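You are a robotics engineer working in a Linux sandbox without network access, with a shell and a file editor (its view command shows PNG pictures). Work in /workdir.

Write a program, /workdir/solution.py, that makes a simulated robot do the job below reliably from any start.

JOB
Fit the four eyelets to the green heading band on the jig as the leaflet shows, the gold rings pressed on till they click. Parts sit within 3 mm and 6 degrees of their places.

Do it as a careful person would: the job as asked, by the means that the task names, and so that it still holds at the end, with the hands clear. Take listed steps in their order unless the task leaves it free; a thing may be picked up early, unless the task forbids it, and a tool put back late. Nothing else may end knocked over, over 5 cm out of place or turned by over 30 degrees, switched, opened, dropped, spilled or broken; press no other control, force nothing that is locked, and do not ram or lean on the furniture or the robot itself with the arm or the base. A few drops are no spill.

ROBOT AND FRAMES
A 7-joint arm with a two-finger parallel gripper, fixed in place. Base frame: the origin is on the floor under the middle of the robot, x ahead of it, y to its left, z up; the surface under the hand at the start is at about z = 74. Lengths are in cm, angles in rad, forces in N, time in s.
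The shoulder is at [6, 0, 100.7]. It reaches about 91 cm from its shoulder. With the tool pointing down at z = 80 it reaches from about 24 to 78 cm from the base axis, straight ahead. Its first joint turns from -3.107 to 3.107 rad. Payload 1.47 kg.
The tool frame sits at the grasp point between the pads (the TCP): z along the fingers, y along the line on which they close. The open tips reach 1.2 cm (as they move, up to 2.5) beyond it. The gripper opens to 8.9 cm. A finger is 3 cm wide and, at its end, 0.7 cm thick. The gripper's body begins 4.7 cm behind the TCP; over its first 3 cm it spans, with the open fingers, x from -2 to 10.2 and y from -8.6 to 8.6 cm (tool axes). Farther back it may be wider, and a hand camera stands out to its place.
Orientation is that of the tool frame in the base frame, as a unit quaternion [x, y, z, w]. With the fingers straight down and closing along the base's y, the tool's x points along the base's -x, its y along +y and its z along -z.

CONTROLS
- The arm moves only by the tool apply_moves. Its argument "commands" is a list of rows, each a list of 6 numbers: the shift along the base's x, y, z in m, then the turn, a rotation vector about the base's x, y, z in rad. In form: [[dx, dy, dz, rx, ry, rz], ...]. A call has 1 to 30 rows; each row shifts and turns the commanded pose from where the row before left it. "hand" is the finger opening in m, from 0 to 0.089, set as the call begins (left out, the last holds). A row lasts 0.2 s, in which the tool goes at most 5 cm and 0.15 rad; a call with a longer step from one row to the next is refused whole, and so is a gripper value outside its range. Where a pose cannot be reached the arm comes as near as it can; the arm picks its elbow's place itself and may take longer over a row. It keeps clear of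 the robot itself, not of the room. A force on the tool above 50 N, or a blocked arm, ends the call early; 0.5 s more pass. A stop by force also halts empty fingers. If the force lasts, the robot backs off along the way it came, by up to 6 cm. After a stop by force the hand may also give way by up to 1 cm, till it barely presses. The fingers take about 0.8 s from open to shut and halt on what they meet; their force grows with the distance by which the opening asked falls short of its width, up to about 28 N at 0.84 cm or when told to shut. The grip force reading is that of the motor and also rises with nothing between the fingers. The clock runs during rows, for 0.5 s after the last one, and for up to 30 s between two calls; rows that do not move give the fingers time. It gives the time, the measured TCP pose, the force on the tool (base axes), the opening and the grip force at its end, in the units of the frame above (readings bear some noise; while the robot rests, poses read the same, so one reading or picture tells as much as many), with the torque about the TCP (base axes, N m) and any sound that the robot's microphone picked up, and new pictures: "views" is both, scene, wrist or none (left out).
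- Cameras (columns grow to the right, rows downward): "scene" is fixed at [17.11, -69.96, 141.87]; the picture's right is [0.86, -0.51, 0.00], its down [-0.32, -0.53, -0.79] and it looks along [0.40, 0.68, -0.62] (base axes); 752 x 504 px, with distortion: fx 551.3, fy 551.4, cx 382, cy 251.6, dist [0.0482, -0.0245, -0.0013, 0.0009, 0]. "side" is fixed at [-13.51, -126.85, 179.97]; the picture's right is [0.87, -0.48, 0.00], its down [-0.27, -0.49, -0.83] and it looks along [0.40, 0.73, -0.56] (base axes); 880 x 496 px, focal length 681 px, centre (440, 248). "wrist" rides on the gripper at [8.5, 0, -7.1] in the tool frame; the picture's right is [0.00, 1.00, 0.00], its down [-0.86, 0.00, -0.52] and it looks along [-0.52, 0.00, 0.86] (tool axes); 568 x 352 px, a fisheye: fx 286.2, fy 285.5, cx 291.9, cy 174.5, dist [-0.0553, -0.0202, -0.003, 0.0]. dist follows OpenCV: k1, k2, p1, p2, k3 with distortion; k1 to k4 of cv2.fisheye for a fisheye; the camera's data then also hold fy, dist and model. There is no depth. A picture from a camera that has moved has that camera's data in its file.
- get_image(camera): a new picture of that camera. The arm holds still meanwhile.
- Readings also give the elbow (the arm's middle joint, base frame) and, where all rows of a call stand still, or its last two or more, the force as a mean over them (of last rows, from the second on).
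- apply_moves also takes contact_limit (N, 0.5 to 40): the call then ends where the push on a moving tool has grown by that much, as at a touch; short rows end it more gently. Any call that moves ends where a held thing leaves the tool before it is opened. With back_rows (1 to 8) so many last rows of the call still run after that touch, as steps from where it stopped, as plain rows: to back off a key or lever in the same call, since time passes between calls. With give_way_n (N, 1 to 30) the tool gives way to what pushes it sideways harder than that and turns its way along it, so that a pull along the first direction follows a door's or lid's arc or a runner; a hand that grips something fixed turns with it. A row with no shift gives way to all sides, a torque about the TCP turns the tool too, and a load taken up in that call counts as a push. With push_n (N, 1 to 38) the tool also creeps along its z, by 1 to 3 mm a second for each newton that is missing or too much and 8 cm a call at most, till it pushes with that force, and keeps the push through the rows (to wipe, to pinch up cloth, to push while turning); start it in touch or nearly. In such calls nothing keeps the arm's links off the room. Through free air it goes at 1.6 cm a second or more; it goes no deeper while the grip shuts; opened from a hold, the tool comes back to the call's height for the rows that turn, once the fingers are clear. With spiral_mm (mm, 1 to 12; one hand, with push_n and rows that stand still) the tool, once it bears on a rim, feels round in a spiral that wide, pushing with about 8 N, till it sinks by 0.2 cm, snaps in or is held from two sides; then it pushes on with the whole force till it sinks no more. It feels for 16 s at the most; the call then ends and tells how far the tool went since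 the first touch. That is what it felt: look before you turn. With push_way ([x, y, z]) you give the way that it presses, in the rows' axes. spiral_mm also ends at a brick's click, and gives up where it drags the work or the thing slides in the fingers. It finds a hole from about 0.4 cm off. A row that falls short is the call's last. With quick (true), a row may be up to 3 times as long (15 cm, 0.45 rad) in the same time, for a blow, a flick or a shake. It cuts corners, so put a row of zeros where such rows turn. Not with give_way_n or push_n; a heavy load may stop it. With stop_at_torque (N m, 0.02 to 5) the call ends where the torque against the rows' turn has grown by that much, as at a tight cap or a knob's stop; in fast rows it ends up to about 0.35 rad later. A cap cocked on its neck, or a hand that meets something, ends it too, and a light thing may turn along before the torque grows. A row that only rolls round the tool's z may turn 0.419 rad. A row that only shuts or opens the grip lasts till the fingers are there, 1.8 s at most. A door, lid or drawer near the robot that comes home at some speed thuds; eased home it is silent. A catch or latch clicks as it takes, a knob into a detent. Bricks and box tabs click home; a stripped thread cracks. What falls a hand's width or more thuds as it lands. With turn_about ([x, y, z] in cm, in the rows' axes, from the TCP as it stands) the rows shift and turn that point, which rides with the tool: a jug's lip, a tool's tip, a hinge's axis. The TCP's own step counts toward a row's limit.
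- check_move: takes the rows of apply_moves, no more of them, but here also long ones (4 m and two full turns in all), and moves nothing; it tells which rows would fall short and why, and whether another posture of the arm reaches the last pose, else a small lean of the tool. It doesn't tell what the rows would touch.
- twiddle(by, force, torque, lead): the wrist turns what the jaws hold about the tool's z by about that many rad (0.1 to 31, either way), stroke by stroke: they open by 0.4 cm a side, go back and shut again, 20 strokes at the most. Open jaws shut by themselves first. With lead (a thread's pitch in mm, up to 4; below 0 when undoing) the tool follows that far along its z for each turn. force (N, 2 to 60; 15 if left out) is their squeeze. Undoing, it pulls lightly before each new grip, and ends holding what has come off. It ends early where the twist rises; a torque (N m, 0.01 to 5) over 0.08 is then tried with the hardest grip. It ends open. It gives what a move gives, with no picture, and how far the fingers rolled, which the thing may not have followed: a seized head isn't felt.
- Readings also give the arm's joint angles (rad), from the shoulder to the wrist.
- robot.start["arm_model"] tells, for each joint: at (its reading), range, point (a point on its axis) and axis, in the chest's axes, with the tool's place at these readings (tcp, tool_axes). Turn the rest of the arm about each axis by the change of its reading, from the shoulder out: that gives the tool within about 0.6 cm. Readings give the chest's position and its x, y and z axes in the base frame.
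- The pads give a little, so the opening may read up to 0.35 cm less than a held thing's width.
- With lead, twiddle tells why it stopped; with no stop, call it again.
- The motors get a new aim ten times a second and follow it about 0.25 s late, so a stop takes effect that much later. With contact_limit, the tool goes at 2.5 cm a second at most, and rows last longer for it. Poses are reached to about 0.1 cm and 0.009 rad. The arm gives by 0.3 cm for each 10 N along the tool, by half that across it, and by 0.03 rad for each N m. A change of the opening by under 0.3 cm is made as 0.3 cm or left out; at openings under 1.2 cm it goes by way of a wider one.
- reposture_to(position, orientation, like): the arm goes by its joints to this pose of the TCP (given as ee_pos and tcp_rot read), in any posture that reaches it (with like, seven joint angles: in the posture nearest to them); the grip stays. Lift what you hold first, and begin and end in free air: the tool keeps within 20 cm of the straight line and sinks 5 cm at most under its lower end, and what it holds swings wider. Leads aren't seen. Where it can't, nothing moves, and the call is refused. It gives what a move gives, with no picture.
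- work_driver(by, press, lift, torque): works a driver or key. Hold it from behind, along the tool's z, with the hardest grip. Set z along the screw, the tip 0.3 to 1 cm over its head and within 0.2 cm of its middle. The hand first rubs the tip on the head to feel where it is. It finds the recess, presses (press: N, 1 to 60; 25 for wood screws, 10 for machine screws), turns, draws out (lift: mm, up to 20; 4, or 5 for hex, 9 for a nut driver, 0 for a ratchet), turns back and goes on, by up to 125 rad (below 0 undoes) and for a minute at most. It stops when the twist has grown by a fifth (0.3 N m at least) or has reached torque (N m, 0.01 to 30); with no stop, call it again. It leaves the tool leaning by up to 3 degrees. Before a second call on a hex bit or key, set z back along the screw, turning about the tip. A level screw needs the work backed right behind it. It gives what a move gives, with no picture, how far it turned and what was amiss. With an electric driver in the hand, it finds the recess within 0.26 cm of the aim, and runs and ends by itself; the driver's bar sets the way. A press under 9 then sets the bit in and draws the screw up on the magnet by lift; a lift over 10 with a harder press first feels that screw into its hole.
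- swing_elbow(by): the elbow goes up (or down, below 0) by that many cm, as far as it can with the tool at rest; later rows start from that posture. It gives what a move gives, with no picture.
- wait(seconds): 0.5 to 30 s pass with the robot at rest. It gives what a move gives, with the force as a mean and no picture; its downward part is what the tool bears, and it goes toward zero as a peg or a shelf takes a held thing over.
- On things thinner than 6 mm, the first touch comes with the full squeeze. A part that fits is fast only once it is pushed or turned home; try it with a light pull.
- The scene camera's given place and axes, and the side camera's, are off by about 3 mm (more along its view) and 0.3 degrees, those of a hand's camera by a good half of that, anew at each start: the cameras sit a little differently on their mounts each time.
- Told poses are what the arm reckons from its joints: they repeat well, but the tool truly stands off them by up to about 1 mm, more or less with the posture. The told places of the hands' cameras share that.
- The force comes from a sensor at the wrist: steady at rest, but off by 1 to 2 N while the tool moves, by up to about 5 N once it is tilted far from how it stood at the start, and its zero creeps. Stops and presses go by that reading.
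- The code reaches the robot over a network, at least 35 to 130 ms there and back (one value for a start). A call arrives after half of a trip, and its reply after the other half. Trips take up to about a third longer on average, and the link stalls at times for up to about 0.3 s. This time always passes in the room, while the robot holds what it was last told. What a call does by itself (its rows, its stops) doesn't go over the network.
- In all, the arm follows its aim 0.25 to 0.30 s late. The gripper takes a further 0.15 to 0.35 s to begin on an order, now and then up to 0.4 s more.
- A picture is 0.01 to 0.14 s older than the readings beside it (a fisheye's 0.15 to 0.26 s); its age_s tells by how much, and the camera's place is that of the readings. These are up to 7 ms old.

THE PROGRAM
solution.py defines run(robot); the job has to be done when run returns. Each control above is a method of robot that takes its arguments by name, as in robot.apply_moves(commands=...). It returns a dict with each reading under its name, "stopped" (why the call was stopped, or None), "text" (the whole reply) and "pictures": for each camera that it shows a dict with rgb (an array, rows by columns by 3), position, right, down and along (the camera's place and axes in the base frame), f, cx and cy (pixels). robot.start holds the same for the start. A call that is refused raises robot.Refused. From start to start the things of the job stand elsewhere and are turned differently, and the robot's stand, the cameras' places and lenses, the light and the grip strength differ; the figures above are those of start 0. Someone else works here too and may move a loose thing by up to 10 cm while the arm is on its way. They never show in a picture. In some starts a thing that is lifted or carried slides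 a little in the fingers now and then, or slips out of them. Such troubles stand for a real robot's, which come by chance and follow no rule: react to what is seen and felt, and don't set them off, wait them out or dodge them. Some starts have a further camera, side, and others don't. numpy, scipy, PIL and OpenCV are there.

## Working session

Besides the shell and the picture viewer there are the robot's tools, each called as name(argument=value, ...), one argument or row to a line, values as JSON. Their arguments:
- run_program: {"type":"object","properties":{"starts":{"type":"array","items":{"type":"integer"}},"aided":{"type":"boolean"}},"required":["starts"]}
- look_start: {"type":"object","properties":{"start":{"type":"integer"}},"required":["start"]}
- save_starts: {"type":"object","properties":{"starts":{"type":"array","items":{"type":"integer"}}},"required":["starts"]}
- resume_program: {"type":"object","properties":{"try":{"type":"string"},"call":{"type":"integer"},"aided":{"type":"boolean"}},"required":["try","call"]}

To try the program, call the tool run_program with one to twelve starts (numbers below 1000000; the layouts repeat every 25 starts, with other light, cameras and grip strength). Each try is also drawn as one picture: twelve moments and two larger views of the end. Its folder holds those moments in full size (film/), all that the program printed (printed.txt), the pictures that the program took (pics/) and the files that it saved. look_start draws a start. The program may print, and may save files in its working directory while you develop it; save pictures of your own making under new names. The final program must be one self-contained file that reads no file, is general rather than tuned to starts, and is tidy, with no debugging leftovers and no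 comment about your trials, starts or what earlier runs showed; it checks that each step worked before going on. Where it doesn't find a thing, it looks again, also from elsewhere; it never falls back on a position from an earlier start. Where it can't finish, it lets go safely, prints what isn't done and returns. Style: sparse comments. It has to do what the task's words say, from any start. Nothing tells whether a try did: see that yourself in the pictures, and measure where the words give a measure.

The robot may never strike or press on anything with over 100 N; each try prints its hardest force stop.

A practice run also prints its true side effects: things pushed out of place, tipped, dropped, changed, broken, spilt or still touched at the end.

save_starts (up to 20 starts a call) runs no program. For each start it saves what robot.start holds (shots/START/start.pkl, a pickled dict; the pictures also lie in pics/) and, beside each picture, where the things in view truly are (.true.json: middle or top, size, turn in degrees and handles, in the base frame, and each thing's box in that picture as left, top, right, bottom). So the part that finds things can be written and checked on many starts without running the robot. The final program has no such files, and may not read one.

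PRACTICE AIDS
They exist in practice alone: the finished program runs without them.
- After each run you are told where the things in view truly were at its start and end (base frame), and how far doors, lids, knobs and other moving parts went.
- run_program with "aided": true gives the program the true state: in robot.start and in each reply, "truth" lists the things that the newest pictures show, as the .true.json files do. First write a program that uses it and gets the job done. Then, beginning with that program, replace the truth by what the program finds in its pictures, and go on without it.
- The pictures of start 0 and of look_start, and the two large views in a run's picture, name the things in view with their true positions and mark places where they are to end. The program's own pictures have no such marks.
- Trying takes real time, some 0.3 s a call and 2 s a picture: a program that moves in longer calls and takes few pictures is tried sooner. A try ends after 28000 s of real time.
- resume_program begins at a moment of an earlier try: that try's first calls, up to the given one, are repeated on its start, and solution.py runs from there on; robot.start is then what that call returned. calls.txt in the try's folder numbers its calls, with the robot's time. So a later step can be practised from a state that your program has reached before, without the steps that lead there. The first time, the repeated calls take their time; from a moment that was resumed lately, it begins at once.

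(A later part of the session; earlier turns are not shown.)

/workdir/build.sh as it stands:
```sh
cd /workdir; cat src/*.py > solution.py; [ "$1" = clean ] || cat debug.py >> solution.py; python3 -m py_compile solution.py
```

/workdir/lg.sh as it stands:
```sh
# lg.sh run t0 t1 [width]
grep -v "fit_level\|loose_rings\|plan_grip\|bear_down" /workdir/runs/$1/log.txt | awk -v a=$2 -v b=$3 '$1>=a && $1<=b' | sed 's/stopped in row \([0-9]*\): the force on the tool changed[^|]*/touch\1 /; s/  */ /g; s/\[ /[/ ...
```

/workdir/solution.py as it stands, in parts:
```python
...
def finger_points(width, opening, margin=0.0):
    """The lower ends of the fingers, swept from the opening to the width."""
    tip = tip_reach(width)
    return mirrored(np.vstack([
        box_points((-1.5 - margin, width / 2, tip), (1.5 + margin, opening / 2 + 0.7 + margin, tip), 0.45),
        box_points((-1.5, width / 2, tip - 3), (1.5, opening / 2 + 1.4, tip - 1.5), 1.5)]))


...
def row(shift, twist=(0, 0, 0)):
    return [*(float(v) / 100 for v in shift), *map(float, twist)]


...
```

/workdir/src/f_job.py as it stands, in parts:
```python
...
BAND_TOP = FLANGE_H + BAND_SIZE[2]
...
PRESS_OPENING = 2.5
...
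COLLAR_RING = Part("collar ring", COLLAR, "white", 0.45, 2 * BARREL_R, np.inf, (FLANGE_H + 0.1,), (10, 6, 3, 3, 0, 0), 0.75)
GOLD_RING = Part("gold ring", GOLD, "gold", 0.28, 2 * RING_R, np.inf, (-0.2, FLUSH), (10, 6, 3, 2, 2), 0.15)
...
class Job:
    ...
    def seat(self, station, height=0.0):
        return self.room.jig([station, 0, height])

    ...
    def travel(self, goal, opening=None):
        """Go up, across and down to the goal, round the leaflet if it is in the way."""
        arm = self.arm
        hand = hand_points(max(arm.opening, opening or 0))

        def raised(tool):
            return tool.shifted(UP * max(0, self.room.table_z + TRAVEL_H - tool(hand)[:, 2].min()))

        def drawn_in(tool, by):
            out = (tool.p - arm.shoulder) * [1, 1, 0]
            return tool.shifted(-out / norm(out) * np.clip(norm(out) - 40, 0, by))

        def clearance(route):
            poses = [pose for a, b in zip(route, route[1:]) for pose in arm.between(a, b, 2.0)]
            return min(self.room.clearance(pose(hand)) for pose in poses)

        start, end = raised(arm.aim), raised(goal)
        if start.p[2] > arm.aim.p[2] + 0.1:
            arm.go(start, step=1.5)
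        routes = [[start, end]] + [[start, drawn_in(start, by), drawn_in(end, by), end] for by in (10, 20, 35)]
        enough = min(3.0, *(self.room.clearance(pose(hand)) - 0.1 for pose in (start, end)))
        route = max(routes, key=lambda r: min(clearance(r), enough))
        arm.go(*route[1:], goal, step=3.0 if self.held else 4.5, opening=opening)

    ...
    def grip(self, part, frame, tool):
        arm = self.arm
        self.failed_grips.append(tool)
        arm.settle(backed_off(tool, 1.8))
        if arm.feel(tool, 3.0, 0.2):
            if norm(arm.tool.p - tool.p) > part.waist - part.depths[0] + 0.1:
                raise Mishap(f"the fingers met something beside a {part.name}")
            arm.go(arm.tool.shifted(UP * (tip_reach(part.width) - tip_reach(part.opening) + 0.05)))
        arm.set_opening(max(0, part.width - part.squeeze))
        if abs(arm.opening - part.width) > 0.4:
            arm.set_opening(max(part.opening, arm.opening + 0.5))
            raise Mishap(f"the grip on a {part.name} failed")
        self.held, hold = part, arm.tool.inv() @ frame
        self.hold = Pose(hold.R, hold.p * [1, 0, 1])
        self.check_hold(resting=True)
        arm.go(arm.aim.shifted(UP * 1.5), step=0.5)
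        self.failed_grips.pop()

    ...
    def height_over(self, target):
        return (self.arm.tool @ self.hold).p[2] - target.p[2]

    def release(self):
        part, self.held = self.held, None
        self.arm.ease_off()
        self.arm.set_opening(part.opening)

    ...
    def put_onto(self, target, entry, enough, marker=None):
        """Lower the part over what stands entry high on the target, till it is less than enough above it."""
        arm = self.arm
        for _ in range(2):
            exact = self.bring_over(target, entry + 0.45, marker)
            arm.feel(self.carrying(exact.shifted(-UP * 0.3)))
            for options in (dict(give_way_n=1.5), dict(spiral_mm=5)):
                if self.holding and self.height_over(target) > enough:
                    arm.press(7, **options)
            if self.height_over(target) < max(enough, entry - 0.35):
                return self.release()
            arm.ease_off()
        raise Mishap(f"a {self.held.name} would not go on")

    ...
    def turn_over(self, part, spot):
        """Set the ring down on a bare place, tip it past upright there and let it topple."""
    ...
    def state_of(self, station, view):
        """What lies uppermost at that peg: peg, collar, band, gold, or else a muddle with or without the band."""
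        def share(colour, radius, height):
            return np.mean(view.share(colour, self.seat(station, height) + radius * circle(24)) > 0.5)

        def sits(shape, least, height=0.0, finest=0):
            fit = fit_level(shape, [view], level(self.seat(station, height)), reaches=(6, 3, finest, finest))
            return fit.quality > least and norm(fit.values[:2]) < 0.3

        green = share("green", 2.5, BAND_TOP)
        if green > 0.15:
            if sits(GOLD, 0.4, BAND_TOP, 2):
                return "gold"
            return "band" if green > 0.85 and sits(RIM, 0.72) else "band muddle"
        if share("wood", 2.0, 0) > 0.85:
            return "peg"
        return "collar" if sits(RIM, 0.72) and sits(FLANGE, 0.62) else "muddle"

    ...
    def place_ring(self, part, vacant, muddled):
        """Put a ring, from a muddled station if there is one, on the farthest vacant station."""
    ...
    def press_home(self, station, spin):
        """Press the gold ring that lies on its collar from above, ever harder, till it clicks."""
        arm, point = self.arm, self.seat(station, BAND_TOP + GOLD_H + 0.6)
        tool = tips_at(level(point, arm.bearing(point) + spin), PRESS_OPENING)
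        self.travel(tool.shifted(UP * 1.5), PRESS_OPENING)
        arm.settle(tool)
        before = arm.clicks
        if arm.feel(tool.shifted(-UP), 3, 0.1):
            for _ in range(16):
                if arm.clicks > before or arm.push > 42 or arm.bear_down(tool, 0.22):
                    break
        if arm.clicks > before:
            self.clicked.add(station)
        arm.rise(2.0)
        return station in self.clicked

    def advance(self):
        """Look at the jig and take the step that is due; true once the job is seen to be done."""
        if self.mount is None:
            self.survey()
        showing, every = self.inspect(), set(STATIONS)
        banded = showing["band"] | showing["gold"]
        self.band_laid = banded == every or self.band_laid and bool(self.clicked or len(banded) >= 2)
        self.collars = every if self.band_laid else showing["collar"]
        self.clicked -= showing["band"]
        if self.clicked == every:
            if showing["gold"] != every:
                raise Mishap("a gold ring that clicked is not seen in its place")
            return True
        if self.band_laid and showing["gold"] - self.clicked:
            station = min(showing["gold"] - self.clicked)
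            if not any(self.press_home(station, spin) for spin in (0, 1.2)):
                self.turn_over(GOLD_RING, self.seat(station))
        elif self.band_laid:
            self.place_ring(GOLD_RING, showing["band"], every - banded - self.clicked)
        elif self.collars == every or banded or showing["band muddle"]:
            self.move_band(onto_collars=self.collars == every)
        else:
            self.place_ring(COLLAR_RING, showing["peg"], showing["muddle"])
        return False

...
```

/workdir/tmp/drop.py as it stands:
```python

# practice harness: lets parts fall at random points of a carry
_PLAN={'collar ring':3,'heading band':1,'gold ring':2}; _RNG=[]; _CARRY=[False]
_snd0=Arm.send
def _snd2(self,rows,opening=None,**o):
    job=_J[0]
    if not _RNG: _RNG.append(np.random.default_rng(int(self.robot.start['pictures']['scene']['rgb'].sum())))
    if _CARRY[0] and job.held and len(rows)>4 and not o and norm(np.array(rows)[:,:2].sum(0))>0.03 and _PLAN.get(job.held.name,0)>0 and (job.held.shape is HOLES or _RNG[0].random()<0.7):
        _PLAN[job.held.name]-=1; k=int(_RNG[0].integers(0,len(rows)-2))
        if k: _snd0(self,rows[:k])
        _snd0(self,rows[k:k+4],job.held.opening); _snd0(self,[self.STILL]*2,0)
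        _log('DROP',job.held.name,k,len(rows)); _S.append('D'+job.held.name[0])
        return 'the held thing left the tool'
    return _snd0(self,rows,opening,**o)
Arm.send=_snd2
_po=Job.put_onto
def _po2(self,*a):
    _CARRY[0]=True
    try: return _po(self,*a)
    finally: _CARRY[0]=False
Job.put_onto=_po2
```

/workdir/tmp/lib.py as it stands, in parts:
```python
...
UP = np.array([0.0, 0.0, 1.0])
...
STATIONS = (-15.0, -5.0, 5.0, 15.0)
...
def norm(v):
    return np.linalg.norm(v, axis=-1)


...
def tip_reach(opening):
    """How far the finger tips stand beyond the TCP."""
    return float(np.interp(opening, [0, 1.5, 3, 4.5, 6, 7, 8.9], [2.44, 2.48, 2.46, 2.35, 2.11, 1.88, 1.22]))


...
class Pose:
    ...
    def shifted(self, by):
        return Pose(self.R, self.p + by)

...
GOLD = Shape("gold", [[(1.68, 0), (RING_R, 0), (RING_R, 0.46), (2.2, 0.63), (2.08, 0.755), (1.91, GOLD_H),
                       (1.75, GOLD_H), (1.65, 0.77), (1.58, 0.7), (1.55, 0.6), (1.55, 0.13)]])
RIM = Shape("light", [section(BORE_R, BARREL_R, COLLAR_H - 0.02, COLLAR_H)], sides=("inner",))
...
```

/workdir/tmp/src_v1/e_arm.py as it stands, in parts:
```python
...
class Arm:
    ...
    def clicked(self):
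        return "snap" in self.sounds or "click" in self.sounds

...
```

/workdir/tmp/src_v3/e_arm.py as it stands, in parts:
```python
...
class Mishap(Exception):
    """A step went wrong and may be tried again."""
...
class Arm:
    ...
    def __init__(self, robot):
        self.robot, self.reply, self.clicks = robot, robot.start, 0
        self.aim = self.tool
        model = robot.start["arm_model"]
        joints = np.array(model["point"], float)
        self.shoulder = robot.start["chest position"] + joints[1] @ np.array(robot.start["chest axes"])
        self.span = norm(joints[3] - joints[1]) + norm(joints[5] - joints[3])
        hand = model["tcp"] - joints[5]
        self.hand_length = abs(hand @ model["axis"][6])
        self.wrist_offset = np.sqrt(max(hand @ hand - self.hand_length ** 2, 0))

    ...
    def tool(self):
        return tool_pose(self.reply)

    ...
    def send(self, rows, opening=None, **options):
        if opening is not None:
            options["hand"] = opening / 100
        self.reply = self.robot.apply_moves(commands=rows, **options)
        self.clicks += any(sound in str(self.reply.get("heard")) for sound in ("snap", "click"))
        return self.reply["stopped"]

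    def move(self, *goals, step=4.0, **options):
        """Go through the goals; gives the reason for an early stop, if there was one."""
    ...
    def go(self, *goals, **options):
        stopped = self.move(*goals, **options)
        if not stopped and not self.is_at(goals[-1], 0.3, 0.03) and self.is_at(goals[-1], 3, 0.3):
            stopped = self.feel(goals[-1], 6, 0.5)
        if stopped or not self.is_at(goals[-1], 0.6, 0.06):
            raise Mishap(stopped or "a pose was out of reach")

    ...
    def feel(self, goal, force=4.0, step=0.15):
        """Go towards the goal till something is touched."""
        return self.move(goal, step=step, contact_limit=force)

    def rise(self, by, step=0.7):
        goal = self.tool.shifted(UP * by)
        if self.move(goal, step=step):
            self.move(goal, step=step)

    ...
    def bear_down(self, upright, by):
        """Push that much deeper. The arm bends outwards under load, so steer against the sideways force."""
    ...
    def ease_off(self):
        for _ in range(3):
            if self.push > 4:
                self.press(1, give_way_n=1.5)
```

resume_program(
  try="026_start78",
  call=175,
  aided=true,
)

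```text
start 78: the program ran to its end; ended at 281 s after 5 calls; force stops 0; side effects: none; picture: runs/028_start78/film.png
truly, at the start (base frame, cm): collar ring middle [37.4, 8.1, 74.7], turned 81.0 degrees; collar ring middle [72.9, 32.1, 74.7], turned 45.0 degrees; collar ring middle [65.5, 21.7, 75.5], turned -141.0 degrees; collar ring middle [54.5, 29.8, 75.6], turned -141.0 degrees; heading band middle [68.2, -10.0, 75.8], turned -90.0 degrees; face ring middle [54.9, -41.9, 75.3], turned -84.0 degrees; face ring middle [55.2, -49.5, 75.3], turned -90.0 degrees; face ring middle [64.3, -40.6, 75.3], turned -90.0 degrees; face ring middle [63.8, -47.9, 75.3], turned -91.0 degrees
truly, at the end (base frame, cm): collar ring middle [55.2, -15.0, 76.2], turned 50.0 degrees; collar ring middle [55.2, -5.0, 76.2], turned 12.0 degrees; collar ring middle [55.3, 5.0, 76.2], turned -149.0 degrees; collar ring middle [55.2, -25.0, 76.2], turned 161.0 degrees; heading band middle [55.1, -10.0, 76.1], turned -90.0 degrees; face ring middle [55.3, 5.0, 76.8], turned -17.0 degrees; face ring middle [55.2, -49.5, 75.3], turned -90.0 degrees; face ring middle [64.3, -40.6, 75.3], turned -90.0 degrees; face ring middle [63.8, -47.9, 75.3], turned -91.0 degrees; eyelet leaflet middle [88.3, -3.6, 87.3], turned -78.0 degrees
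s [55.26, 5.08, 78.62] [-0.3, -0.7, 0.9] 4.48 [([55.3, 5.0, 76.2], 0), ([55.1, -10.0, 76.1], 0), ([55.3, 5.0, 76.9], 1)]
4.2 [55.27, 5.09, 78.62] [0.1, -0.9, 0.6] 4.48 [([55.3, 5.0, 76.2], 0), ([55.1, -10.0, 76.1], 0), ([55.3, 5.0, 76.9], 1)]
4.6 [55.27, 5.09, 78.62] [0.1, -0.9, 0.5] 4.61 [([55.3, 5.0, 76.2], 0), ([55.1, -10.0, 76.1], 0), ([55.3, 5.0, 76.8], 0)]
5.0 [55.27, 5.09, 78.62] [0.1, -0.9, 0.3] 5.0 [([55.3, 5.0, 76.2], 0), ([55.1, -10.0, 76.1], 0), ([55.3, 5.0, 76.8], 0)]
5.8 [55.27, 5.09, 78.62] [-0.1, -1.0, 0.3] 5.8 [([55.3, 5.0, 76.2], 0), ([55.1, -10.0, 76.1], 0), ([55.3, 5.0, 76.8], 0)]
```

```bash
cd /workdir && sh build.sh clean && cat >> solution.py <<'E'

def run(robot):
    def show(tag,r):
        print(tag,r['ee_pos'],r['wrist_force'],r['grip_width'],[(t['centre'],t.get('tilt')) for t in r.get('truth',[]) if t['name']=='heading band' or abs(t['centre'][1]-5)<2])
    show(5.0,robot.apply_moves(commands=[row((0,0,0))]*2,hand=0.05,views='both'))
    show(5.8,robot.apply_moves(commands=[row((0,0,0.3)),row((0,0,0))],hand=0.058,views='both'))
E
```

```text
(no output)
```

resume_program(
  try="026_start78",
  call=175,
  aided=true,
)

```text
start 78: the program ran to its end; ended at 277 s after 2 calls; force stops 0; side effects: ey band is still touched; picture: runs/029_start78/film.png
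truly, at the start (base frame, cm): collar ring middle [37.4, 8.1, 74.7], turned 81.0 degrees; collar ring middle [72.9, 32.1, 74.7], turned 45.0 degrees; collar ring middle [65.5, 21.7, 75.5], turned -141.0 degrees; collar ring middle [54.5, 29.8, 75.6], turned -141.0 degrees; heading band middle [68.2, -10.0, 75.8], turned -90.0 degrees; face ring middle [54.9, -41.9, 75.3], turned -84.0 degrees; face ring middle [55.2, -49.5, 75.3], turned -90.0 degrees; face ring middle [64.3, -40.6, 75.3], turned -90.0 degrees; face ring middle [63.8, -47.9, 75.3], turned -91.0 degrees
truly, at the end (base frame, cm): collar ring middle [55.2, -15.0, 76.2], turned 50.0 degrees; collar ring middle [55.2, -5.1, 76.2], turned 2.0 degrees; collar ring middle [55.1, 5.0, 76.2], turned -151.0 degrees; collar ring middle [55.2, -25.0, 76.2], turned 161.0 degrees; heading band middle [55.7, -10.0, 76.9], turned -88.0 degrees; face ring middle [55.7, 4.9, 77.1], turned -24.0 degrees; face ring middle [55.2, -49.5, 75.3], turned -90.0 degrees; face ring middle [64.3, -40.6, 75.3], turned -90.0 degrees; face ring middle [63.8, -47.9, 75.3], turned -91.0 degrees; eyelet leaflet middle [88.3, -3.6, 87.3], turned -78.0 degrees
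5.0 [55.35, 5.09, 78.79] [0.4, -1.1, 3.3] 5.0 [([55.1, 5.0, 76.2], 1), ([55.8, -9.8, 77.3], 6), ([55.7, 5.0, 77.1], 11)]
5.8 [55.26, 5.09, 78.92] [-0.2, -0.4, 0.8] 5.8 [([55.1, 5.0, 76.2], 0), ([55.7, -10.0, 76.9], 11), ([55.7, 4.9, 77.1], 13)]
```

```bash
cd /workdir && sh build.sh clean && cat >> solution.py <<'E'

def run(robot):
    def show(tag,r):
        print(tag,r['ee_pos'],r['wrist_force'],r['grip_width'],[(t['centre'],t.get('tilt')) for t in r.get('truth',[]) if t['name']=='heading band' or abs(t['centre'][1]-5)<2])
    show('up',robot.apply_moves(commands=[row((0,0,0.1)),row((0,0,0))],views='both'))
    show(5.8,robot.apply_moves(commands=[row((0,0,0))]*2,hand=0.058,views='both'))
E
```

```text
(no output)
```

resume_program(
  try="026_start78",
  call=175,
  aided=true,
)

```text
start 78: the program ran to its end; ended at 277 s after 2 calls; force stops 0; side effects: none; picture: runs/030_start78/film.png
truly, at the start (base frame, cm): collar ring middle [37.4, 8.1, 74.7], turned 81.0 degrees; collar ring middle [72.9, 32.1, 74.7], turned 45.0 degrees; collar ring middle [65.5, 21.7, 75.5], turned -141.0 degrees; collar ring middle [54.5, 29.8, 75.6], turned -141.0 degrees; heading band middle [68.2, -10.0, 75.8], turned -90.0 degrees; face ring middle [54.9, -41.9, 75.3], turned -84.0 degrees; face ring middle [55.2, -49.5, 75.3], turned -90.0 degrees; face ring middle [64.3, -40.6, 75.3], turned -90.0 degrees; face ring middle [63.8, -47.9, 75.3], turned -91.0 degrees
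truly, at the end (base frame, cm): collar ring middle [55.2, -15.0, 76.2], turned 50.0 degrees; collar ring middle [55.2, -5.0, 76.2], turned 12.0 degrees; collar ring middle [55.3, 5.0, 76.2], turned -149.0 degrees; collar ring middle [55.2, -25.0, 76.2], turned 161.0 degrees; heading band middle [55.1, -10.0, 76.1], turned -90.0 degrees; face ring middle [55.3, 5.0, 76.8], turned -17.0 degrees; face ring middle [55.2, -49.5, 75.3], turned -90.0 degrees; face ring middle [64.3, -40.6, 75.3], turned -90.0 degrees; face ring middle [63.8, -47.9, 75.3], turned -91.0 degrees; eyelet leaflet middle [88.3, -3.6, 87.3], turned -78.0 degrees
up [55.27, 5.11, 78.71] [-0.1, -0.7, 0.2] 4.48 [([55.3, 5.0, 76.2], 0), ([55.1, -10.0, 76.1], 0), ([55.3, 5.0, 77.0], 1)]
5.8 [55.27, 5.11, 78.72] [0.0, -0.8, 0.5] 5.76 [([55.3, 5.0, 76.2], 0), ([55.1, -10.0, 76.1], 0), ([55.3, 5.0, 76.8], 0)]
```

```bash
cd /workdir && sh build.sh clean && cat >> solution.py <<'E'

def run(robot):
    def show(tag,r):
        print(tag,r['ee_pos'],r['wrist_force'],r['grip_width'],[(t['centre'],t.get('tilt')) for t in r.get('truth',[]) if t['name']=='heading band' or abs(t['centre'][1]-5)<2])
    for w in (4.2,5.8): show(w,robot.apply_moves(commands=[row((0,0,0))]*2,hand=w/100,views='both'))
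E
```

```text
(no output)
```

resume_program(
  try="026_start78",
  call=175,
  aided=true,
)

```text
start 78: the program ran to its end; ended at 277 s after 2 calls; force stops 0; side effects: none; picture: runs/031_start78/film.png
truly, at the start (base frame, cm): collar ring middle [37.4, 8.1, 74.7], turned 81.0 degrees; collar ring middle [72.9, 32.1, 74.7], turned 45.0 degrees; collar ring middle [65.5, 21.7, 75.5], turned -141.0 degrees; collar ring middle [54.5, 29.8, 75.6], turned -141.0 degrees; heading band middle [68.2, -10.0, 75.8], turned -90.0 degrees; face ring middle [54.9, -41.9, 75.3], turned -84.0 degrees; face ring middle [55.2, -49.5, 75.3], turned -90.0 degrees; face ring middle [64.3, -40.6, 75.3], turned -90.0 degrees; face ring middle [63.8, -47.9, 75.3], turned -91.0 degrees
truly, at the end (base frame, cm): collar ring middle [55.2, -15.0, 76.2], turned 50.0 degrees; collar ring middle [55.2, -5.0, 76.2], turned 12.0 degrees; collar ring middle [55.3, 5.0, 76.2], turned -149.0 degrees; collar ring middle [55.2, -25.0, 76.2], turned 161.0 degrees; heading band middle [55.1, -10.0, 76.1], turned -90.0 degrees; face ring middle [55.3, 5.0, 76.8], turned -17.0 degrees; face ring middle [55.2, -49.5, 75.3], turned -90.0 degrees; face ring middle [64.3, -40.6, 75.3], turned -90.0 degrees; face ring middle [63.8, -47.9, 75.3], turned -91.0 degrees; eyelet leaflet middle [88.3, -3.6, 87.3], turned -78.0 degrees
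4.2 [55.26, 5.09, 78.62] [0.1, -0.6, 0.4] 4.48 [([55.3, 5.0, 76.2], 0), ([55.1, -10.0, 76.1], 0), ([55.3, 5.0, 76.9], 1)]
5.8 [55.26, 5.09, 78.62] [0.1, -0.9, 0.4] 5.8 [([55.3, 5.0, 76.2], 0), ([55.1, -10.0, 76.1], 0), ([55.3, 5.0, 76.8], 0)]
```

```bash
cd /workdir && python3 - <<'E'
p='src/f_job.py'; s=open(p).read()
def rep(a,b):
    global s
    assert s.count(a)==1,a
    s=s.replace(a,b)
rep('''        if arm.feel(tool, 3.0, 0.2):
            if norm(arm.tool.p - tool.p) > part.waist - part.depths[0] + 0.1:
                raise Mishap(f"the fingers met something beside a {part.name}")
            arm.go(arm.tool.shifted(UP * (tip_reach(part.width) - tip_reach(part.opening) + 0.05)))
''','''        # The tips come forward as they shut and must not scrape, so feel whether there is room for that.
        stretch = UP * (tip_reach(part.width) - tip_reach(part.opening) + 0.08)
        over_flange = part is COLLAR_RING
        if arm.feel(tool if over_flange else tool.shifted(-stretch), 3.0, 0.2) or not over_flange:
            if arm.tool.p[2] - tool.p[2] > part.waist - part.depths[0] + 0.1:
                raise Mishap(f"the fingers met something beside a {part.name}")
            arm.go(arm.aim.shifted(stretch))
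''')
rep('''        part, self.held = self.held, None
        self.arm.ease_off()
''','''        """Slacken and lift the tips off first: springing open, they would flick what they touch."""
        part, self.held = self.held, None
        self.arm.ease_off()
        self.arm.move(self.arm.aim.shifted(UP * 0.1), opening=part.width - 0.3)
''')
rep('''            if sits(GOLD, 0.4, BAND_TOP, 2):
                return "gold"''','''            if sits(GOLD, 0.4, BAND_TOP, 2) and sits(RIM, 0.72):
                return "gold"''')
rep('''        before = arm.clicks
        if arm.feel(tool.shifted(-UP), 3, 0.1):
            for _ in range(16):
                if arm.clicks > before or arm.push > 42 or arm.bear_down(tool, 0.22):
                    break
        if arm.clicks > before:
            self.clicked.add(station)
        arm.rise(2.0)
        return station in self.clicked
''','''        lies_flat = arm.feel(tool.shifted(-UP), 3, 0.1) and arm.tool.p[2] < tool.p[2] - 0.15
        for _ in range(16 if lies_flat else 0):
            slid = norm((arm.tool.p - tool.p)[:2]) > 0.3
            if arm.clicks or slid or arm.push > 42 or arm.bear_down(tool, 0.22):
                break
        arm.rise(2.0)
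        self.note_clicks()
        return station in self.clicked

    def note_clicks(self):
        places, self.arm.clicks = self.arm.clicks, []
        self.clicked |= {s for s, place in product(STATIONS, places) if norm((self.seat(s) - place)[:2]) < 3}
''')
rep('''        self.clicked -= showing["band"]
''','''        self.note_clicks()
        self.clicked -= showing["band"]
''')
rep('''            if not any(self.press_home(station, spin) for spin in (0, 1.2)):
                self.turn_over(GOLD_RING, self.seat(station))
''','''            if not any(self.press_home(station, spin) for spin in (0, 1.2)):
                self.place_ring(GOLD_RING, set(), {station})
''')
open(p,'w').write(s)
p='src/e_arm.py'; s=open(p).read()
rep('''        self.robot, self.reply, self.clicks = robot, robot.start, 0
''','''        self.robot, self.reply = robot, robot.start
        self.clicks = []  # where the tool was at each click
''')
rep('''        self.clicks += any(sound in str(self.reply.get("heard")) for sound in ("snap", "click"))
''','''        if any(sound in str(self.reply.get("heard")) for sound in ("snap", "click")):
            self.clicks.append(self.tool.p)
''')
open(p,'w').write(s)
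E
grep -h "STOP/HEARD" runs/0[12]*/log.txt | awk '{print $NF}' | grep -v '^g[0-9]' | sort | uniq -c; sh lg.sh 026_start26 66 142 190 | grep -v "advance\|approach_ring\|let_go"; sh lg.sh 026_start61 366 400 200 | grep -v "advance\|approach_ring\|let_go"
```

```text
    181 snap
      2 thud
 66.2 feel P[63.82 18.48 77.79] ax[0. 0. -1.] h0.31 3.00 0.20 -> None | [63.79, 18.47, 77.73] F[0.2, 0.2, 0.2] w4.32 g0.1 
 67.8 set_opening 0 -> None | [63.77, 18.48, 77.8] F[0.2, 0.2, 0.7] w3.0 g28.4 
 67.8 check_hold {'resting': True} -> [V20wr, 0.14] P[0.01 0.13 2.96] ax[-0. 0. -1.] h-0.00 w3.0 last F(P[63.81 18.35 74.84] ax[0. 0. 1.] h0.31 COLLAR v[-0.04 0.13 0. -0. 0.] q0.69 a0.84)
 73.0 STOP/HEARD stopped in row 9: the held thing left the tool; the commanded pose is now the measured one | [58.18, -4.59, 81.4] F[-0.2, 0.3, -0.3] w0.0 g16.9 
 73.0 put_onto RAISED Mishap('stopped in row 9: the held thing left the tool; the commanded pose is now the measured one')
 78.3 inspect -> {'peg': [-15.0, -5.0, 5.0, 15.0]} 
 81.0 measure_ring collar ring [V24wr] [62.2 2.8 75.17] -> F(P[62.13 2.91 73.77] ax[0. -0. 1.] h-0.00 OVERTURNED v[0.02 -0.01 0.01 0. 0. -0.] q0.82 a0.72) 
 83.6 measure_ring collar ring [V24wr, V25wr] [62.13 2.91 74.27] -> F(P[62.12 2.93 73.79] ax[0. -0. 1.] h-0.00 OVERTURNED v[0.03 -0.01 0.04 0. 0. -0.] q0.83 a0.71) 
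 87.7 bare_place -> P[39.82 -3.38 73.97] ax[0. 0. 1.] h1.47 
 90.3 measure_ring collar ring [V27wr] [62.12 2.93 73.79] -> F(P[62.14 2.95 73.8] ax[0. -0. 1.] h-0.00 OVERTURNED v[0.05 -0. 0.06 0. 0. -0.] q0.83 a0.72) 
 92.8 measure_ring collar ring [V27wr, V28wr] [62.14 2.95 74.3] -> F(P[62.12 2.95 73.8] ax[0. -0. 1.] h-0.00 OVERTURNED v[0.05 -0.01 0.06 0. 0. -0.] q0.85 a0.75) 
 92.8 GRIP collar ring OVERTURNED [62.12 2.95 74.48] t0 true None hold P[-0.78 0. 3.31] ax[0.3 0. -0.96] h0.00
 99.0 feel P[61.89 2.94 77.19] ax[0.3 0.02 -0.96] h0.05 3.00 0.20 -> touch11 | [61.9, 2.93, 77.31] F[-0.6, -0.1, 0.4] w5.8 g0.2 
 101.8 set_opening 0 -> None | [61.99, 2.97, 77.7] F[0.7, 0.2, 2.4] w0.0 g22.7 
 103.8 set_opening 5.80 -> None | [61.92, 2.91, 77.59] F[0.2, 0.0, 0.2] w5.8 g0.2 
 103.8 turn_over RAISED Mishap('the grip on a collar ring failed')
 109.9 inspect -> {'peg': [-15.0, -5.0, 5.0, 15.0]} 
 112.6 measure_ring collar ring [V32wr] [61. 6. 75.17] -> F(P[61.05 5.59 74.02] ax[0.17 -0.01 0.99] h0.03 OVERTURNED v[-0.65 0.07 -1.9 0.37 0.43 -0.] q0.83 a0.78) 
 115.5 measure_ring collar ring [V32wr, V33wr] [61.13 5.58 74.51] -> F(P[61.1 5.59 74.12] ax[0.16 -0.01 0.99] h0.03 OVERTURNED v[0.47 0.12 -0.2 0.37 0.43 -0.] q0.83 a0.71) 
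 119.6 bare_place -> P[39.82 -3.38 73.97] ax[0. 0. 1.] h1.47 
 122.1 measure_ring collar ring [V35wr] [61.1 5.59 74.12] -> F(P[61.04 5.58 74.02] ax[0.17 -0. 0.99] h-0.04 OVERTURNED v[-0.58 -0.3 -1.9 -0.45 0.17 0.] q0.82 a0.79) 
 124.7 measure_ring collar ring [V35wr, V36wr] [61.12 5.58 74.52] -> F(P[61.08 5.59 74.11] ax[0.16 -0.01 0.99] h-0.01 OVERTURNED v[0.37 -0.04 -0.21 -0.13 0.59 0.] q0.81 a0.71) 
 124.7 GRIP collar ring OVERTURNED [61.19 5.59 74.78] t9 true ([61.2, 5.7, 74.9], 171) hold P[0.2 -0. 3.33] ax[-0.2 -0. -0.98] h-0.00
 130.5 feel P[62.07 5.62 77.29] ax[-0.35 -0.01 -0.94] h0.11 3.00 0.20 -> None | [62.07, 5.6, 77.27] F[0.2, -0.3, 0.5] w5.8 g0.0 
 132.4 set_opening 0 -> None | [62.07, 5.59, 77.29] F[0.2, -0.2, 0.5] w4.48 g27.5 
 132.4 check_hold {'resting': True} -> [V37wr, 0.12] P[0.12 0.1 3.33] ax[-0.19 -0. -0.98] h-0.00 w4.48 last F(P[61.04 5.47 74.13] ax[0.16 -0.01 0.99] h0.10 OVERTURNED v[-0.06 0.1 0. -0. 0.] 
 139.4 check_hold RAISED Mishap('a collar ring could not be made out between the fingers')
 139.4 turn_over RAISED Mishap('a collar ring could not be made out between the fingers')
 370.8 check_hold -> [V80wr, 0.59] P[0.03 -0.01 1.95] ax[0.17 -0. -0.99] h-0.00 w4.35 last F(P[52.82 -4.62 79.41] ax[-0.01 0. 1.] h-0.10 GOLD v[-0.08 -0.12 0.01 0.01 -0.] q0.56 a0.36)
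 372.4 check_hold -> [V81wr, 0.07] P[-0.03 0.01 1.95] ax[0.17 -0. -0.99] h-0.00 w4.35 last F(P[52.46 -4.75 79.47] ax[-0. 0. 1.] h-0.10 GOLD v[-0.06 0.02 -0. 0. -0.] q0.92 a0.51)
 379.2 feel P[54.79 -4.89 77.81] ax[0.16 -0.02 -0.99] h-0.10 -> touch6 | [54.86, -4.88, 78.79] F[-0.3, 0.4, 0.7] w4.35 g24.3 
 381.0 press 7 {'give_way_n': 1.5} -> None | [54.89, -4.89, 78.77] F[-1.3, 0.5, 6.0] w4.35 g23.6 
 397.8 press 7 {'spiral_mm': 5} -> None | [55.47, -5.04, 78.78] F[-0.2, 3.6, 6.1] w4.35 g23.7 
 399.7 press 1 {'give_way_n': 1.5} -> None | [55.25, -5.14, 78.78] F[-0.3, 0.1, 0.2] w4.35 g24.1 
```

```bash
cd /workdir && python3 - <<'E'
p='src/f_job.py'; s=open(p).read()
def rep(a,b):
    global s
    assert s.count(a)==1,a
    s=s.replace(a,b)
rep('''        arm = self.arm
        for _ in range(2):
            exact =''','''        arm, floor = self.arm, self.seat(0, BAND_TOP * self.band_laid)[2]

        def is_down(limit):
            tips = arm.tool(finger_points(arm.opening, arm.opening))
            return self.height_over(target) < limit or tips[:, 2].min() < floor + 0.15

        for _ in range(2):
            exact =''')
rep('if self.holding and self.height_over(target) > enough:','if self.holding and not is_down(enough):')
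rep('if self.height_over(target) < max(enough, entry - 0.35):','if is_down(max(enough, entry - 0.35)):')
open(p,'w').write(s)
E
cat > tmp/pressvar.py <<'E'

_ph=Job.press_home; _K=[]
def _ph2(self,station,spin):
    global PRESS_OPENING
    if not _K: _K.append(int(self.robot.start['pictures']['scene']['rgb'].sum())%4)
    _K[0]+=1; PRESS_OPENING=2.5 if spin else (1.6,2.0,2.9,3.2)[_K[0]%4]
    return _ph(self,station,spin)
Job.press_home=_ph2
E
cat > presses.py <<'E'
import glob,re,sys,numpy as np
from collections import defaultdict
D=defaultdict(list)
for f in sorted(glob.glob(f'/workdir/runs/{sys.argv[1]}*/log.txt')):
    seq=[]
    for l in open(f):
        if ' bear_down ' in l:
            g=re.search(r'F\[(.*), (.*), (.*)\] w(\S+)',l); seq.append((float(g[3]),float(g[4]),float(l.split()[0])))
        if 'press_home' in l and len(seq)>1:
            D[round(seq[0][1]/0.41)].append(f"{seq[-2][0]:.0f}:{seq[-1][1]-seq[0][1]:+.1f}"+('' if 'True' in l else 'X')+('~' if seq[-1][2]-seq[-2][2]>1.45 else '')); seq=[]
for k in sorted(D): print(round(k*0.41,1),' '.join(sorted(D[k])))
E
sh build.sh; cat tmp/pressvar.py >> solution.py; python3 presses.py 026
```

```text
2.5 13:+0.0 14:+0.0 14:+0.0 15:+0.0 15:+0.0 16:+0.0 17:+0.0 17:+0.0 17:+0.0 17:+0.0X 17:+0.1 17:+0.3~ 17:+0.7~ 17:+1.0~ 17:-0.5~ 18:+0.0 18:+0.0 18:+0.0 18:+0.0 18:+0.1 18:+0.1 18:+0.3~ 18:-0.5~ 19:+0.1~ 19:-0.5~ 20:+0.6 20:+1.1~ 21:+0.0~ 21:+0.0~ 21:+0.1 22:+0.1 23:+0.1 23:-0.0X~ 23:-0.2~ 23:-0.8~ 24:+0.1 24:+0.1 24:+1.2~ 25:+0.4~ 25:+0.7~ 26:+0.1 26:+1.0~ 26:+1.3~ 26:+1.4~ 27:+0.1 27:+0.1 27:+0.1 27:-0.4~ 28:+1.0~ 29:+1.1~ 40:-0.2X
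```

run_program(
  starts=[78,76,77,82,83,84,85,86],
  aided=true,
)

```text
start 78: the program ran to its end; ended at 486 s after 327 calls; force stops 0; side effects: none; picture: runs/032_start78/film.png
truly, at the start (base frame, cm): collar ring middle [37.4, 8.1, 74.7], turned 81.0 degrees; collar ring middle [72.9, 32.1, 74.7], turned 45.0 degrees; collar ring middle [65.5, 21.7, 75.5], turned -141.0 degrees; collar ring middle [54.5, 29.8, 75.6], turned -141.0 degrees; heading band middle [68.2, -10.0, 75.8], turned -90.0 degrees; face ring middle [54.9, -41.9, 75.3], turned -84.0 degrees; face ring middle [55.2, -49.5, 75.3], turned -90.0 degrees; face ring middle [64.3, -40.6, 75.3], turned -90.0 degrees; face ring middle [63.8, -47.9, 75.3], turned -91.0 degrees
truly, at the end (base frame, cm): collar ring middle [55.1, -15.0, 76.2], turned 49.0 degrees; collar ring middle [55.2, -5.0, 76.2], turned 10.0 degrees; collar ring middle [55.2, 5.0, 76.2], turned -150.0 degrees; collar ring middle [55.2, -25.0, 76.2], turned 163.0 degrees; heading band middle [55.1, -10.1, 76.1], turned -90.0 degrees; face ring middle [55.2, 5.0, 76.7], turned -11.0 degrees; face ring middle [55.2, -25.0, 76.7], turned -49.0 degrees; face ring middle [55.2, -5.0, 76.7], turned -30.0 degrees; face ring middle [55.1, -15.0, 76.7], turned -38.0 degrees; eyelet leaflet middle [88.3, -3.6, 87.3], turned -78.0 degrees
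All four eyelets are fitted and have clicked.
snap15; snap13; snap16; snap27 cpu 31

start 76: the program ran to its end; ended at 531 s after 357 calls; force stops 0; side effects: none; picture: runs/032_start76/film.png
truly, at the start (base frame, cm): collar ring middle [45.9, 19.7, 74.7], turned -178.0 degrees; collar ring middle [63.8, 18.6, 75.6], turned 99.0 degrees; collar ring middle [68.9, 35.4, 74.7], turned -123.0 degrees; collar ring middle [88.6, 16.6, 74.7], turned 77.0 degrees; heading band middle [68.2, -10.0, 75.8], turned -90.0 degrees; face ring middle [55.2, -41.5, 75.3], turned -90.0 degrees; face ring middle [54.5, -50.7, 75.3], turned -91.0 degrees; face ring middle [64.3, -40.8, 75.3], turned -94.0 degrees; face ring middle [64.2, -49.8, 75.3], turned -96.0 degrees
truly, at the end (base frame, cm): collar ring middle [55.2, 5.0, 76.2], turned -169.0 degrees; collar ring middle [55.2, -25.0, 76.2], turned 56.0 degrees; collar ring middle [55.2, -5.0, 76.2], turned -170.0 degrees; collar ring middle [55.2, -15.0, 76.2], turned 49.0 degrees; heading band middle [55.2, -10.1, 76.1], turned -90.0 degrees; face ring middle [55.2, 5.0, 76.7], turned -14.0 degrees; face ring middle [55.2, -25.0, 76.7], turned -30.0 degrees; face ring middle [55.2, -5.0, 76.7], turned -27.0 degrees; face ring middle [55.2, -15.0, 76.7], turned -59.0 degrees; eyelet leaflet middle [87.4, -21.0, 87.3], turned -95.0 degrees
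All four eyelets are fitted and have clicked.
113s SLIP; snap12; snap24; 403s SLIP; snap26; snap16 cpu 32

start 77: the program ran to its end; ended at 464 s after 332 calls; force stops 0; side effects: none; picture: runs/032_start77/film.png
truly, at the start (base frame, cm): collar ring middle [81.5, 30.9, 74.7], turned -49.0 degrees; collar ring middle [73.5, 26.4, 74.7], turned 96.0 degrees; collar ring middle [40.2, 27.6, 74.7], turned -92.0 degrees; collar ring middle [41.4, 6.7, 74.7], turned -39.0 degrees; heading band middle [68.2, 0.0, 75.8], turned -90.0 degrees; face ring middle [55.1, -32.8, 75.3], turned -91.0 degrees; face ring middle [55.2, -39.5, 75.3], turned -90.0 degrees; face ring middle [64.1, -31.5, 75.3], turned -87.0 degrees; face ring middle [65.1, -38.8, 75.3], turned -90.0 degrees
truly, at the end (base frame, cm): collar ring middle [55.2, 15.0, 76.2], turned -56.0 degrees; collar ring middle [55.2, 5.0, 76.2], turned 79.0 degrees; collar ring middle [55.2, -5.0, 76.2], turned -138.0 degrees; collar ring middle [55.2, -15.0, 76.2], turned -65.0 degrees; heading band middle [55.2, 0.0, 76.1], turned -90.0 degrees; face ring middle [55.2, 15.0, 76.7], turned 1.0 degrees; face ring middle [55.2, -15.0, 76.7], turned -38.0 degrees; face ring middle [55.2, 5.0, 76.7], turned -12.0 degrees; face ring middle [55.2, -5.0, 76.7], turned -33.0 degrees; eyelet leaflet middle [90.1, 0.0, 87.3], turned -84.0 degrees
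All four eyelets are fitted and have clicked.
snap23; snap16; snap23; snap20 cpu 30

start 82: the program ran to its end; ended at 481 s after 332 calls; force stops 0; side effects: none; picture: runs/032_start82/film.png
truly, at the start (base frame, cm): collar ring middle [77.3, 29.8, 74.7], turned -167.0 degrees; collar ring middle [42.6, 24.1, 74.7], turned 157.0 degrees; collar ring middle [35.5, 37.6, 74.7], turned -109.0 degrees; collar ring middle [62.9, 31.2, 75.5], turned 20.0 degrees; heading band middle [68.2, 0.0, 75.8], turned -90.0 degrees; face ring middle [54.6, -30.6, 75.3], turned -93.0 degrees; face ring middle [55.2, -39.5, 75.3], turned -90.0 degrees; face ring middle [63.9, -31.4, 75.3], turned -80.0 degrees; face ring middle [64.0, -38.0, 75.3], turned -89.0 degrees
truly, at the end (base frame, cm): collar ring middle [55.2, 5.0, 76.2], turned 174.0 degrees; collar ring middle [55.2, -15.0, 76.2], turned 106.0 degrees; collar ring middle [55.2, -5.0, 76.2], turned -167.0 degrees; collar ring middle [55.2, 15.0, 76.2], turned 31.0 degrees; heading band middle [55.3, 0.0, 76.1], turned -90.0 degrees; face ring middle [55.2, 15.0, 76.7], turned 2.0 degrees; face ring middle [55.2, -5.0, 76.7], turned -25.0 degrees; face ring middle [55.2, 5.0, 76.7], turned -9.0 degrees; face ring middle [55.2, -15.0, 76.7], turned -34.0 degrees; eyelet leaflet middle [88.0, -0.9, 87.3], turned -105.0 degrees
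All four eyelets are fitted and have clicked.
138s a collar ring was lost from sight; snap12; snap14; snap18; snap20 cpu 30

start 83: the program ran to its end; ended at 507 s after 335 calls; force stops 0; side effects: none; picture: runs/032_start83/film.png
truly, at the start (base frame, cm): collar ring middle [53.9, 37.5, 75.4], turned 149.0 degrees; collar ring middle [56.4, 52.0, 75.5], turned 127.0 degrees; collar ring middle [72.7, 35.0, 74.7], turned 78.0 degrees; collar ring middle [59.9, 62.1, 74.7], turned 33.0 degrees; heading band middle [68.2, 10.0, 75.8], turned -90.0 degrees; face ring middle [55.2, -21.5, 75.3], turned -90.0 degrees; face ring middle [55.1, -30.1, 75.3], turned -96.0 degrees; face ring middle [64.3, -20.4, 75.3], turned -96.0 degrees; face ring middle [63.8, -30.6, 75.3], turned -89.0 degrees
truly, at the end (base frame, cm): collar ring middle [55.1, 5.0, 76.2], turned 115.0 degrees; collar ring middle [55.2, 25.0, 76.2], turned 113.0 degrees; collar ring middle [55.1, 15.0, 76.2], turned 72.0 degrees; collar ring middle [55.1, -5.0, 76.2], turned -3.0 degrees; heading band middle [55.1, 10.0, 76.1], turned -90.0 degrees; face ring middle [55.1, 15.0, 76.7], turned -12.0 degrees; face ring middle [55.2, 25.0, 76.7], turned 5.0 degrees; face ring middle [55.1, 5.0, 76.7], turned -22.0 degrees; face ring middle [55.1, -5.0, 76.7], turned -38.0 degrees; eyelet leaflet middle [89.7, 7.0, 87.3], turned -80.0 degrees
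All four eyelets are fitted and have clicked.
111s a collar ring was lost from sight; snap19; snap25; snap19; snap21 cpu 30

start 84: the program ran to its end; ended at 459 s after 320 calls; force stops 0; side effects: none; picture: runs/032_start84/film.png
truly, at the start (base frame, cm): collar ring middle [75.2, 34.4, 74.7], turned 36.0 degrees; collar ring middle [77.2, 25.8, 74.7], turned 97.0 degrees; collar ring middle [47.9, 2.4, 74.7], turned 162.0 degrees; collar ring middle [56.3, 25.4, 75.2], turned 15.0 degrees; heading band middle [68.2, 0.0, 75.8], turned -90.0 degrees; face ring middle [55.1, -33.0, 75.3], turned -93.0 degrees; face ring middle [55.2, -39.5, 75.3], turned -90.0 degrees; face ring middle [64.5, -33.2, 75.3], turned -94.0 degrees; face ring middle [64.2, -39.8, 75.3], turned -90.0 degrees
truly, at the end (base frame, cm): collar ring middle [55.2, 15.0, 76.2], turned 26.0 degrees; collar ring middle [55.2, 5.0, 76.2], turned 111.0 degrees; collar ring middle [55.2, -5.0, 76.2], turned 141.0 degrees; collar ring middle [55.2, -15.0, 76.2], turned -91.0 degrees; heading band middle [55.2, 0.0, 76.1], turned -90.0 degrees; face ring middle [55.2, 15.0, 76.7], turned -3.0 degrees; face ring middle [55.2, 5.0, 76.7], turned -15.0 degrees; face ring middle [55.2, -5.0, 76.7], turned -33.0 degrees; face ring middle [55.2, -15.0, 76.7], turned -42.0 degrees; eyelet leaflet middle [90.6, 0.8, 87.3], turned -90.0 degrees
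All four eyelets are fitted and have clicked.
snap18; snap15; snap13; snap21 cpu 29

start 85: the program ran to its end; ended at 491 s after 332 calls; force stops 0; side effects: none; picture: runs/032_start85/film.png
truly, at the start (base frame, cm): collar ring middle [49.3, 47.1, 74.7], turned -132.0 degrees; collar ring middle [72.1, 26.4, 74.7], turned 37.0 degrees; collar ring middle [76.6, 37.6, 74.7], turned -144.0 degrees; collar ring middle [81.8, 16.8, 74.7], turned -54.0 degrees; heading band middle [68.2, 0.0, 75.8], turned -90.0 degrees; face ring middle [55.5, -33.1, 75.3], turned -96.0 degrees; face ring middle [55.2, -39.5, 75.3], turned -90.0 degrees; face ring middle [64.2, -33.1, 75.3], turned -85.0 degrees; face ring middle [64.2, -39.8, 75.3], turned -90.0 degrees; eyelet leaflet middle [84.5, -10.6, 87.3], turned -95.0 degrees
truly, at the end (base frame, cm): collar ring middle [55.2, 5.0, 76.2], turned -173.0 degrees; collar ring middle [55.1, -15.0, 76.2], turned -20.0 degrees; collar ring middle [55.2, -5.1, 76.2], turned -177.0 degrees; collar ring middle [55.2, 15.0, 76.2], turned -18.0 degrees; heading band middle [55.2, 0.0, 76.1], turned -90.0 degrees; face ring middle [55.2, 15.0, 76.7], turned 2.0 degrees; face ring middle [55.2, 5.0, 76.7], turned -14.0 degrees; face ring middle [55.2, -5.1, 76.7], turned -21.0 degrees; face ring middle [55.1, -15.0, 76.7], turned -39.0 degrees; eyelet leaflet middle [84.5, -10.6, 87.3], turned -95.0 degrees
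All four eyelets are fitted and have clicked.
snap28; snap23; snap13; snap12 cpu 31

start 86: the program ran to its end; ended at 499 s after 348 calls; force stops 0; side effects: none; picture: runs/032_start86/film.png
truly, at the start (base frame, cm): collar ring middle [72.7, 41.5, 74.7], turned 170.0 degrees; collar ring middle [57.6, 45.1, 75.2], turned -31.0 degrees; collar ring middle [35.0, 11.8, 74.7], turned 5.0 degrees; collar ring middle [71.0, 26.7, 74.7], turned -175.0 degrees; heading band middle [68.2, 0.0, 75.8], turned -90.0 degrees; face ring middle [55.5, -31.6, 75.3], turned -91.0 degrees; face ring middle [55.0, -39.6, 75.3], turned -98.0 degrees; face ring middle [64.3, -32.8, 75.3], turned -84.0 degrees; face ring middle [64.2, -40.7, 75.3], turned -98.0 degrees
truly, at the end (base frame, cm): collar ring middle [55.1, 5.0, 76.2], turned 143.0 degrees; collar ring middle [55.1, -5.0, 76.2], turned -79.0 degrees; collar ring middle [55.2, -15.0, 76.2], turned -34.0 degrees; collar ring middle [55.2, 15.0, 76.2], turned -180.0 degrees; heading band middle [55.2, 0.0, 76.1], turned -90.0 degrees; face ring middle [55.2, 15.0, 76.7], turned -2.0 degrees; face ring middle [55.1, 5.0, 76.7], turned -37.0 degrees; face ring middle [55.1, -5.0, 76.7], turned -15.0 degrees; face ring middle [55.2, -15.0, 76.7], turned -142.0 degrees; eyelet leaflet middle [90.7, -1.5, 87.3], turned -94.0 degrees
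All four eyelets are fitted and have clicked.
snap12; snap21; snap20; 430s SLIP; snap20 cpu 34
```

```bash
cd /workdir && python3 presses.py 032
```

```text
1.6 14:+0.0 15:+0.0 16:+0.0 20:+0.0 23:+0.1 24:+0.0 25:+0.0 28:-0.4~
2.0 12:+0.0 13:+0.0 18:+0.1 19:+0.0 20:+0.0 23:+0.1 26:+1.1~ 27:+0.1
2.9 13:+0.0 15:+0.4~ 16:+0.0 20:+0.3~ 21:+0.0~ 21:+0.1 21:+0.1 23:+0.2~
3.3 12:+0.1 12:+0.7~ 12:+1.0~ 13:-0.6~ 16:-0.2~ 18:-0.0~ 19:+1.2~ 20:+0.1
```

```bash
cd /workdir && sed -i 's/(1.6,2.0,2.9,3.2)/(1.25,1.65,1.25,1.65)/' tmp/pressvar.py && sh build.sh && cat tmp/pressvar.py tmp/drop.py >> solution.py && rm -rf tmp/src_v3 && cp -r src tmp/src_v3
```

```text
(no output)
```

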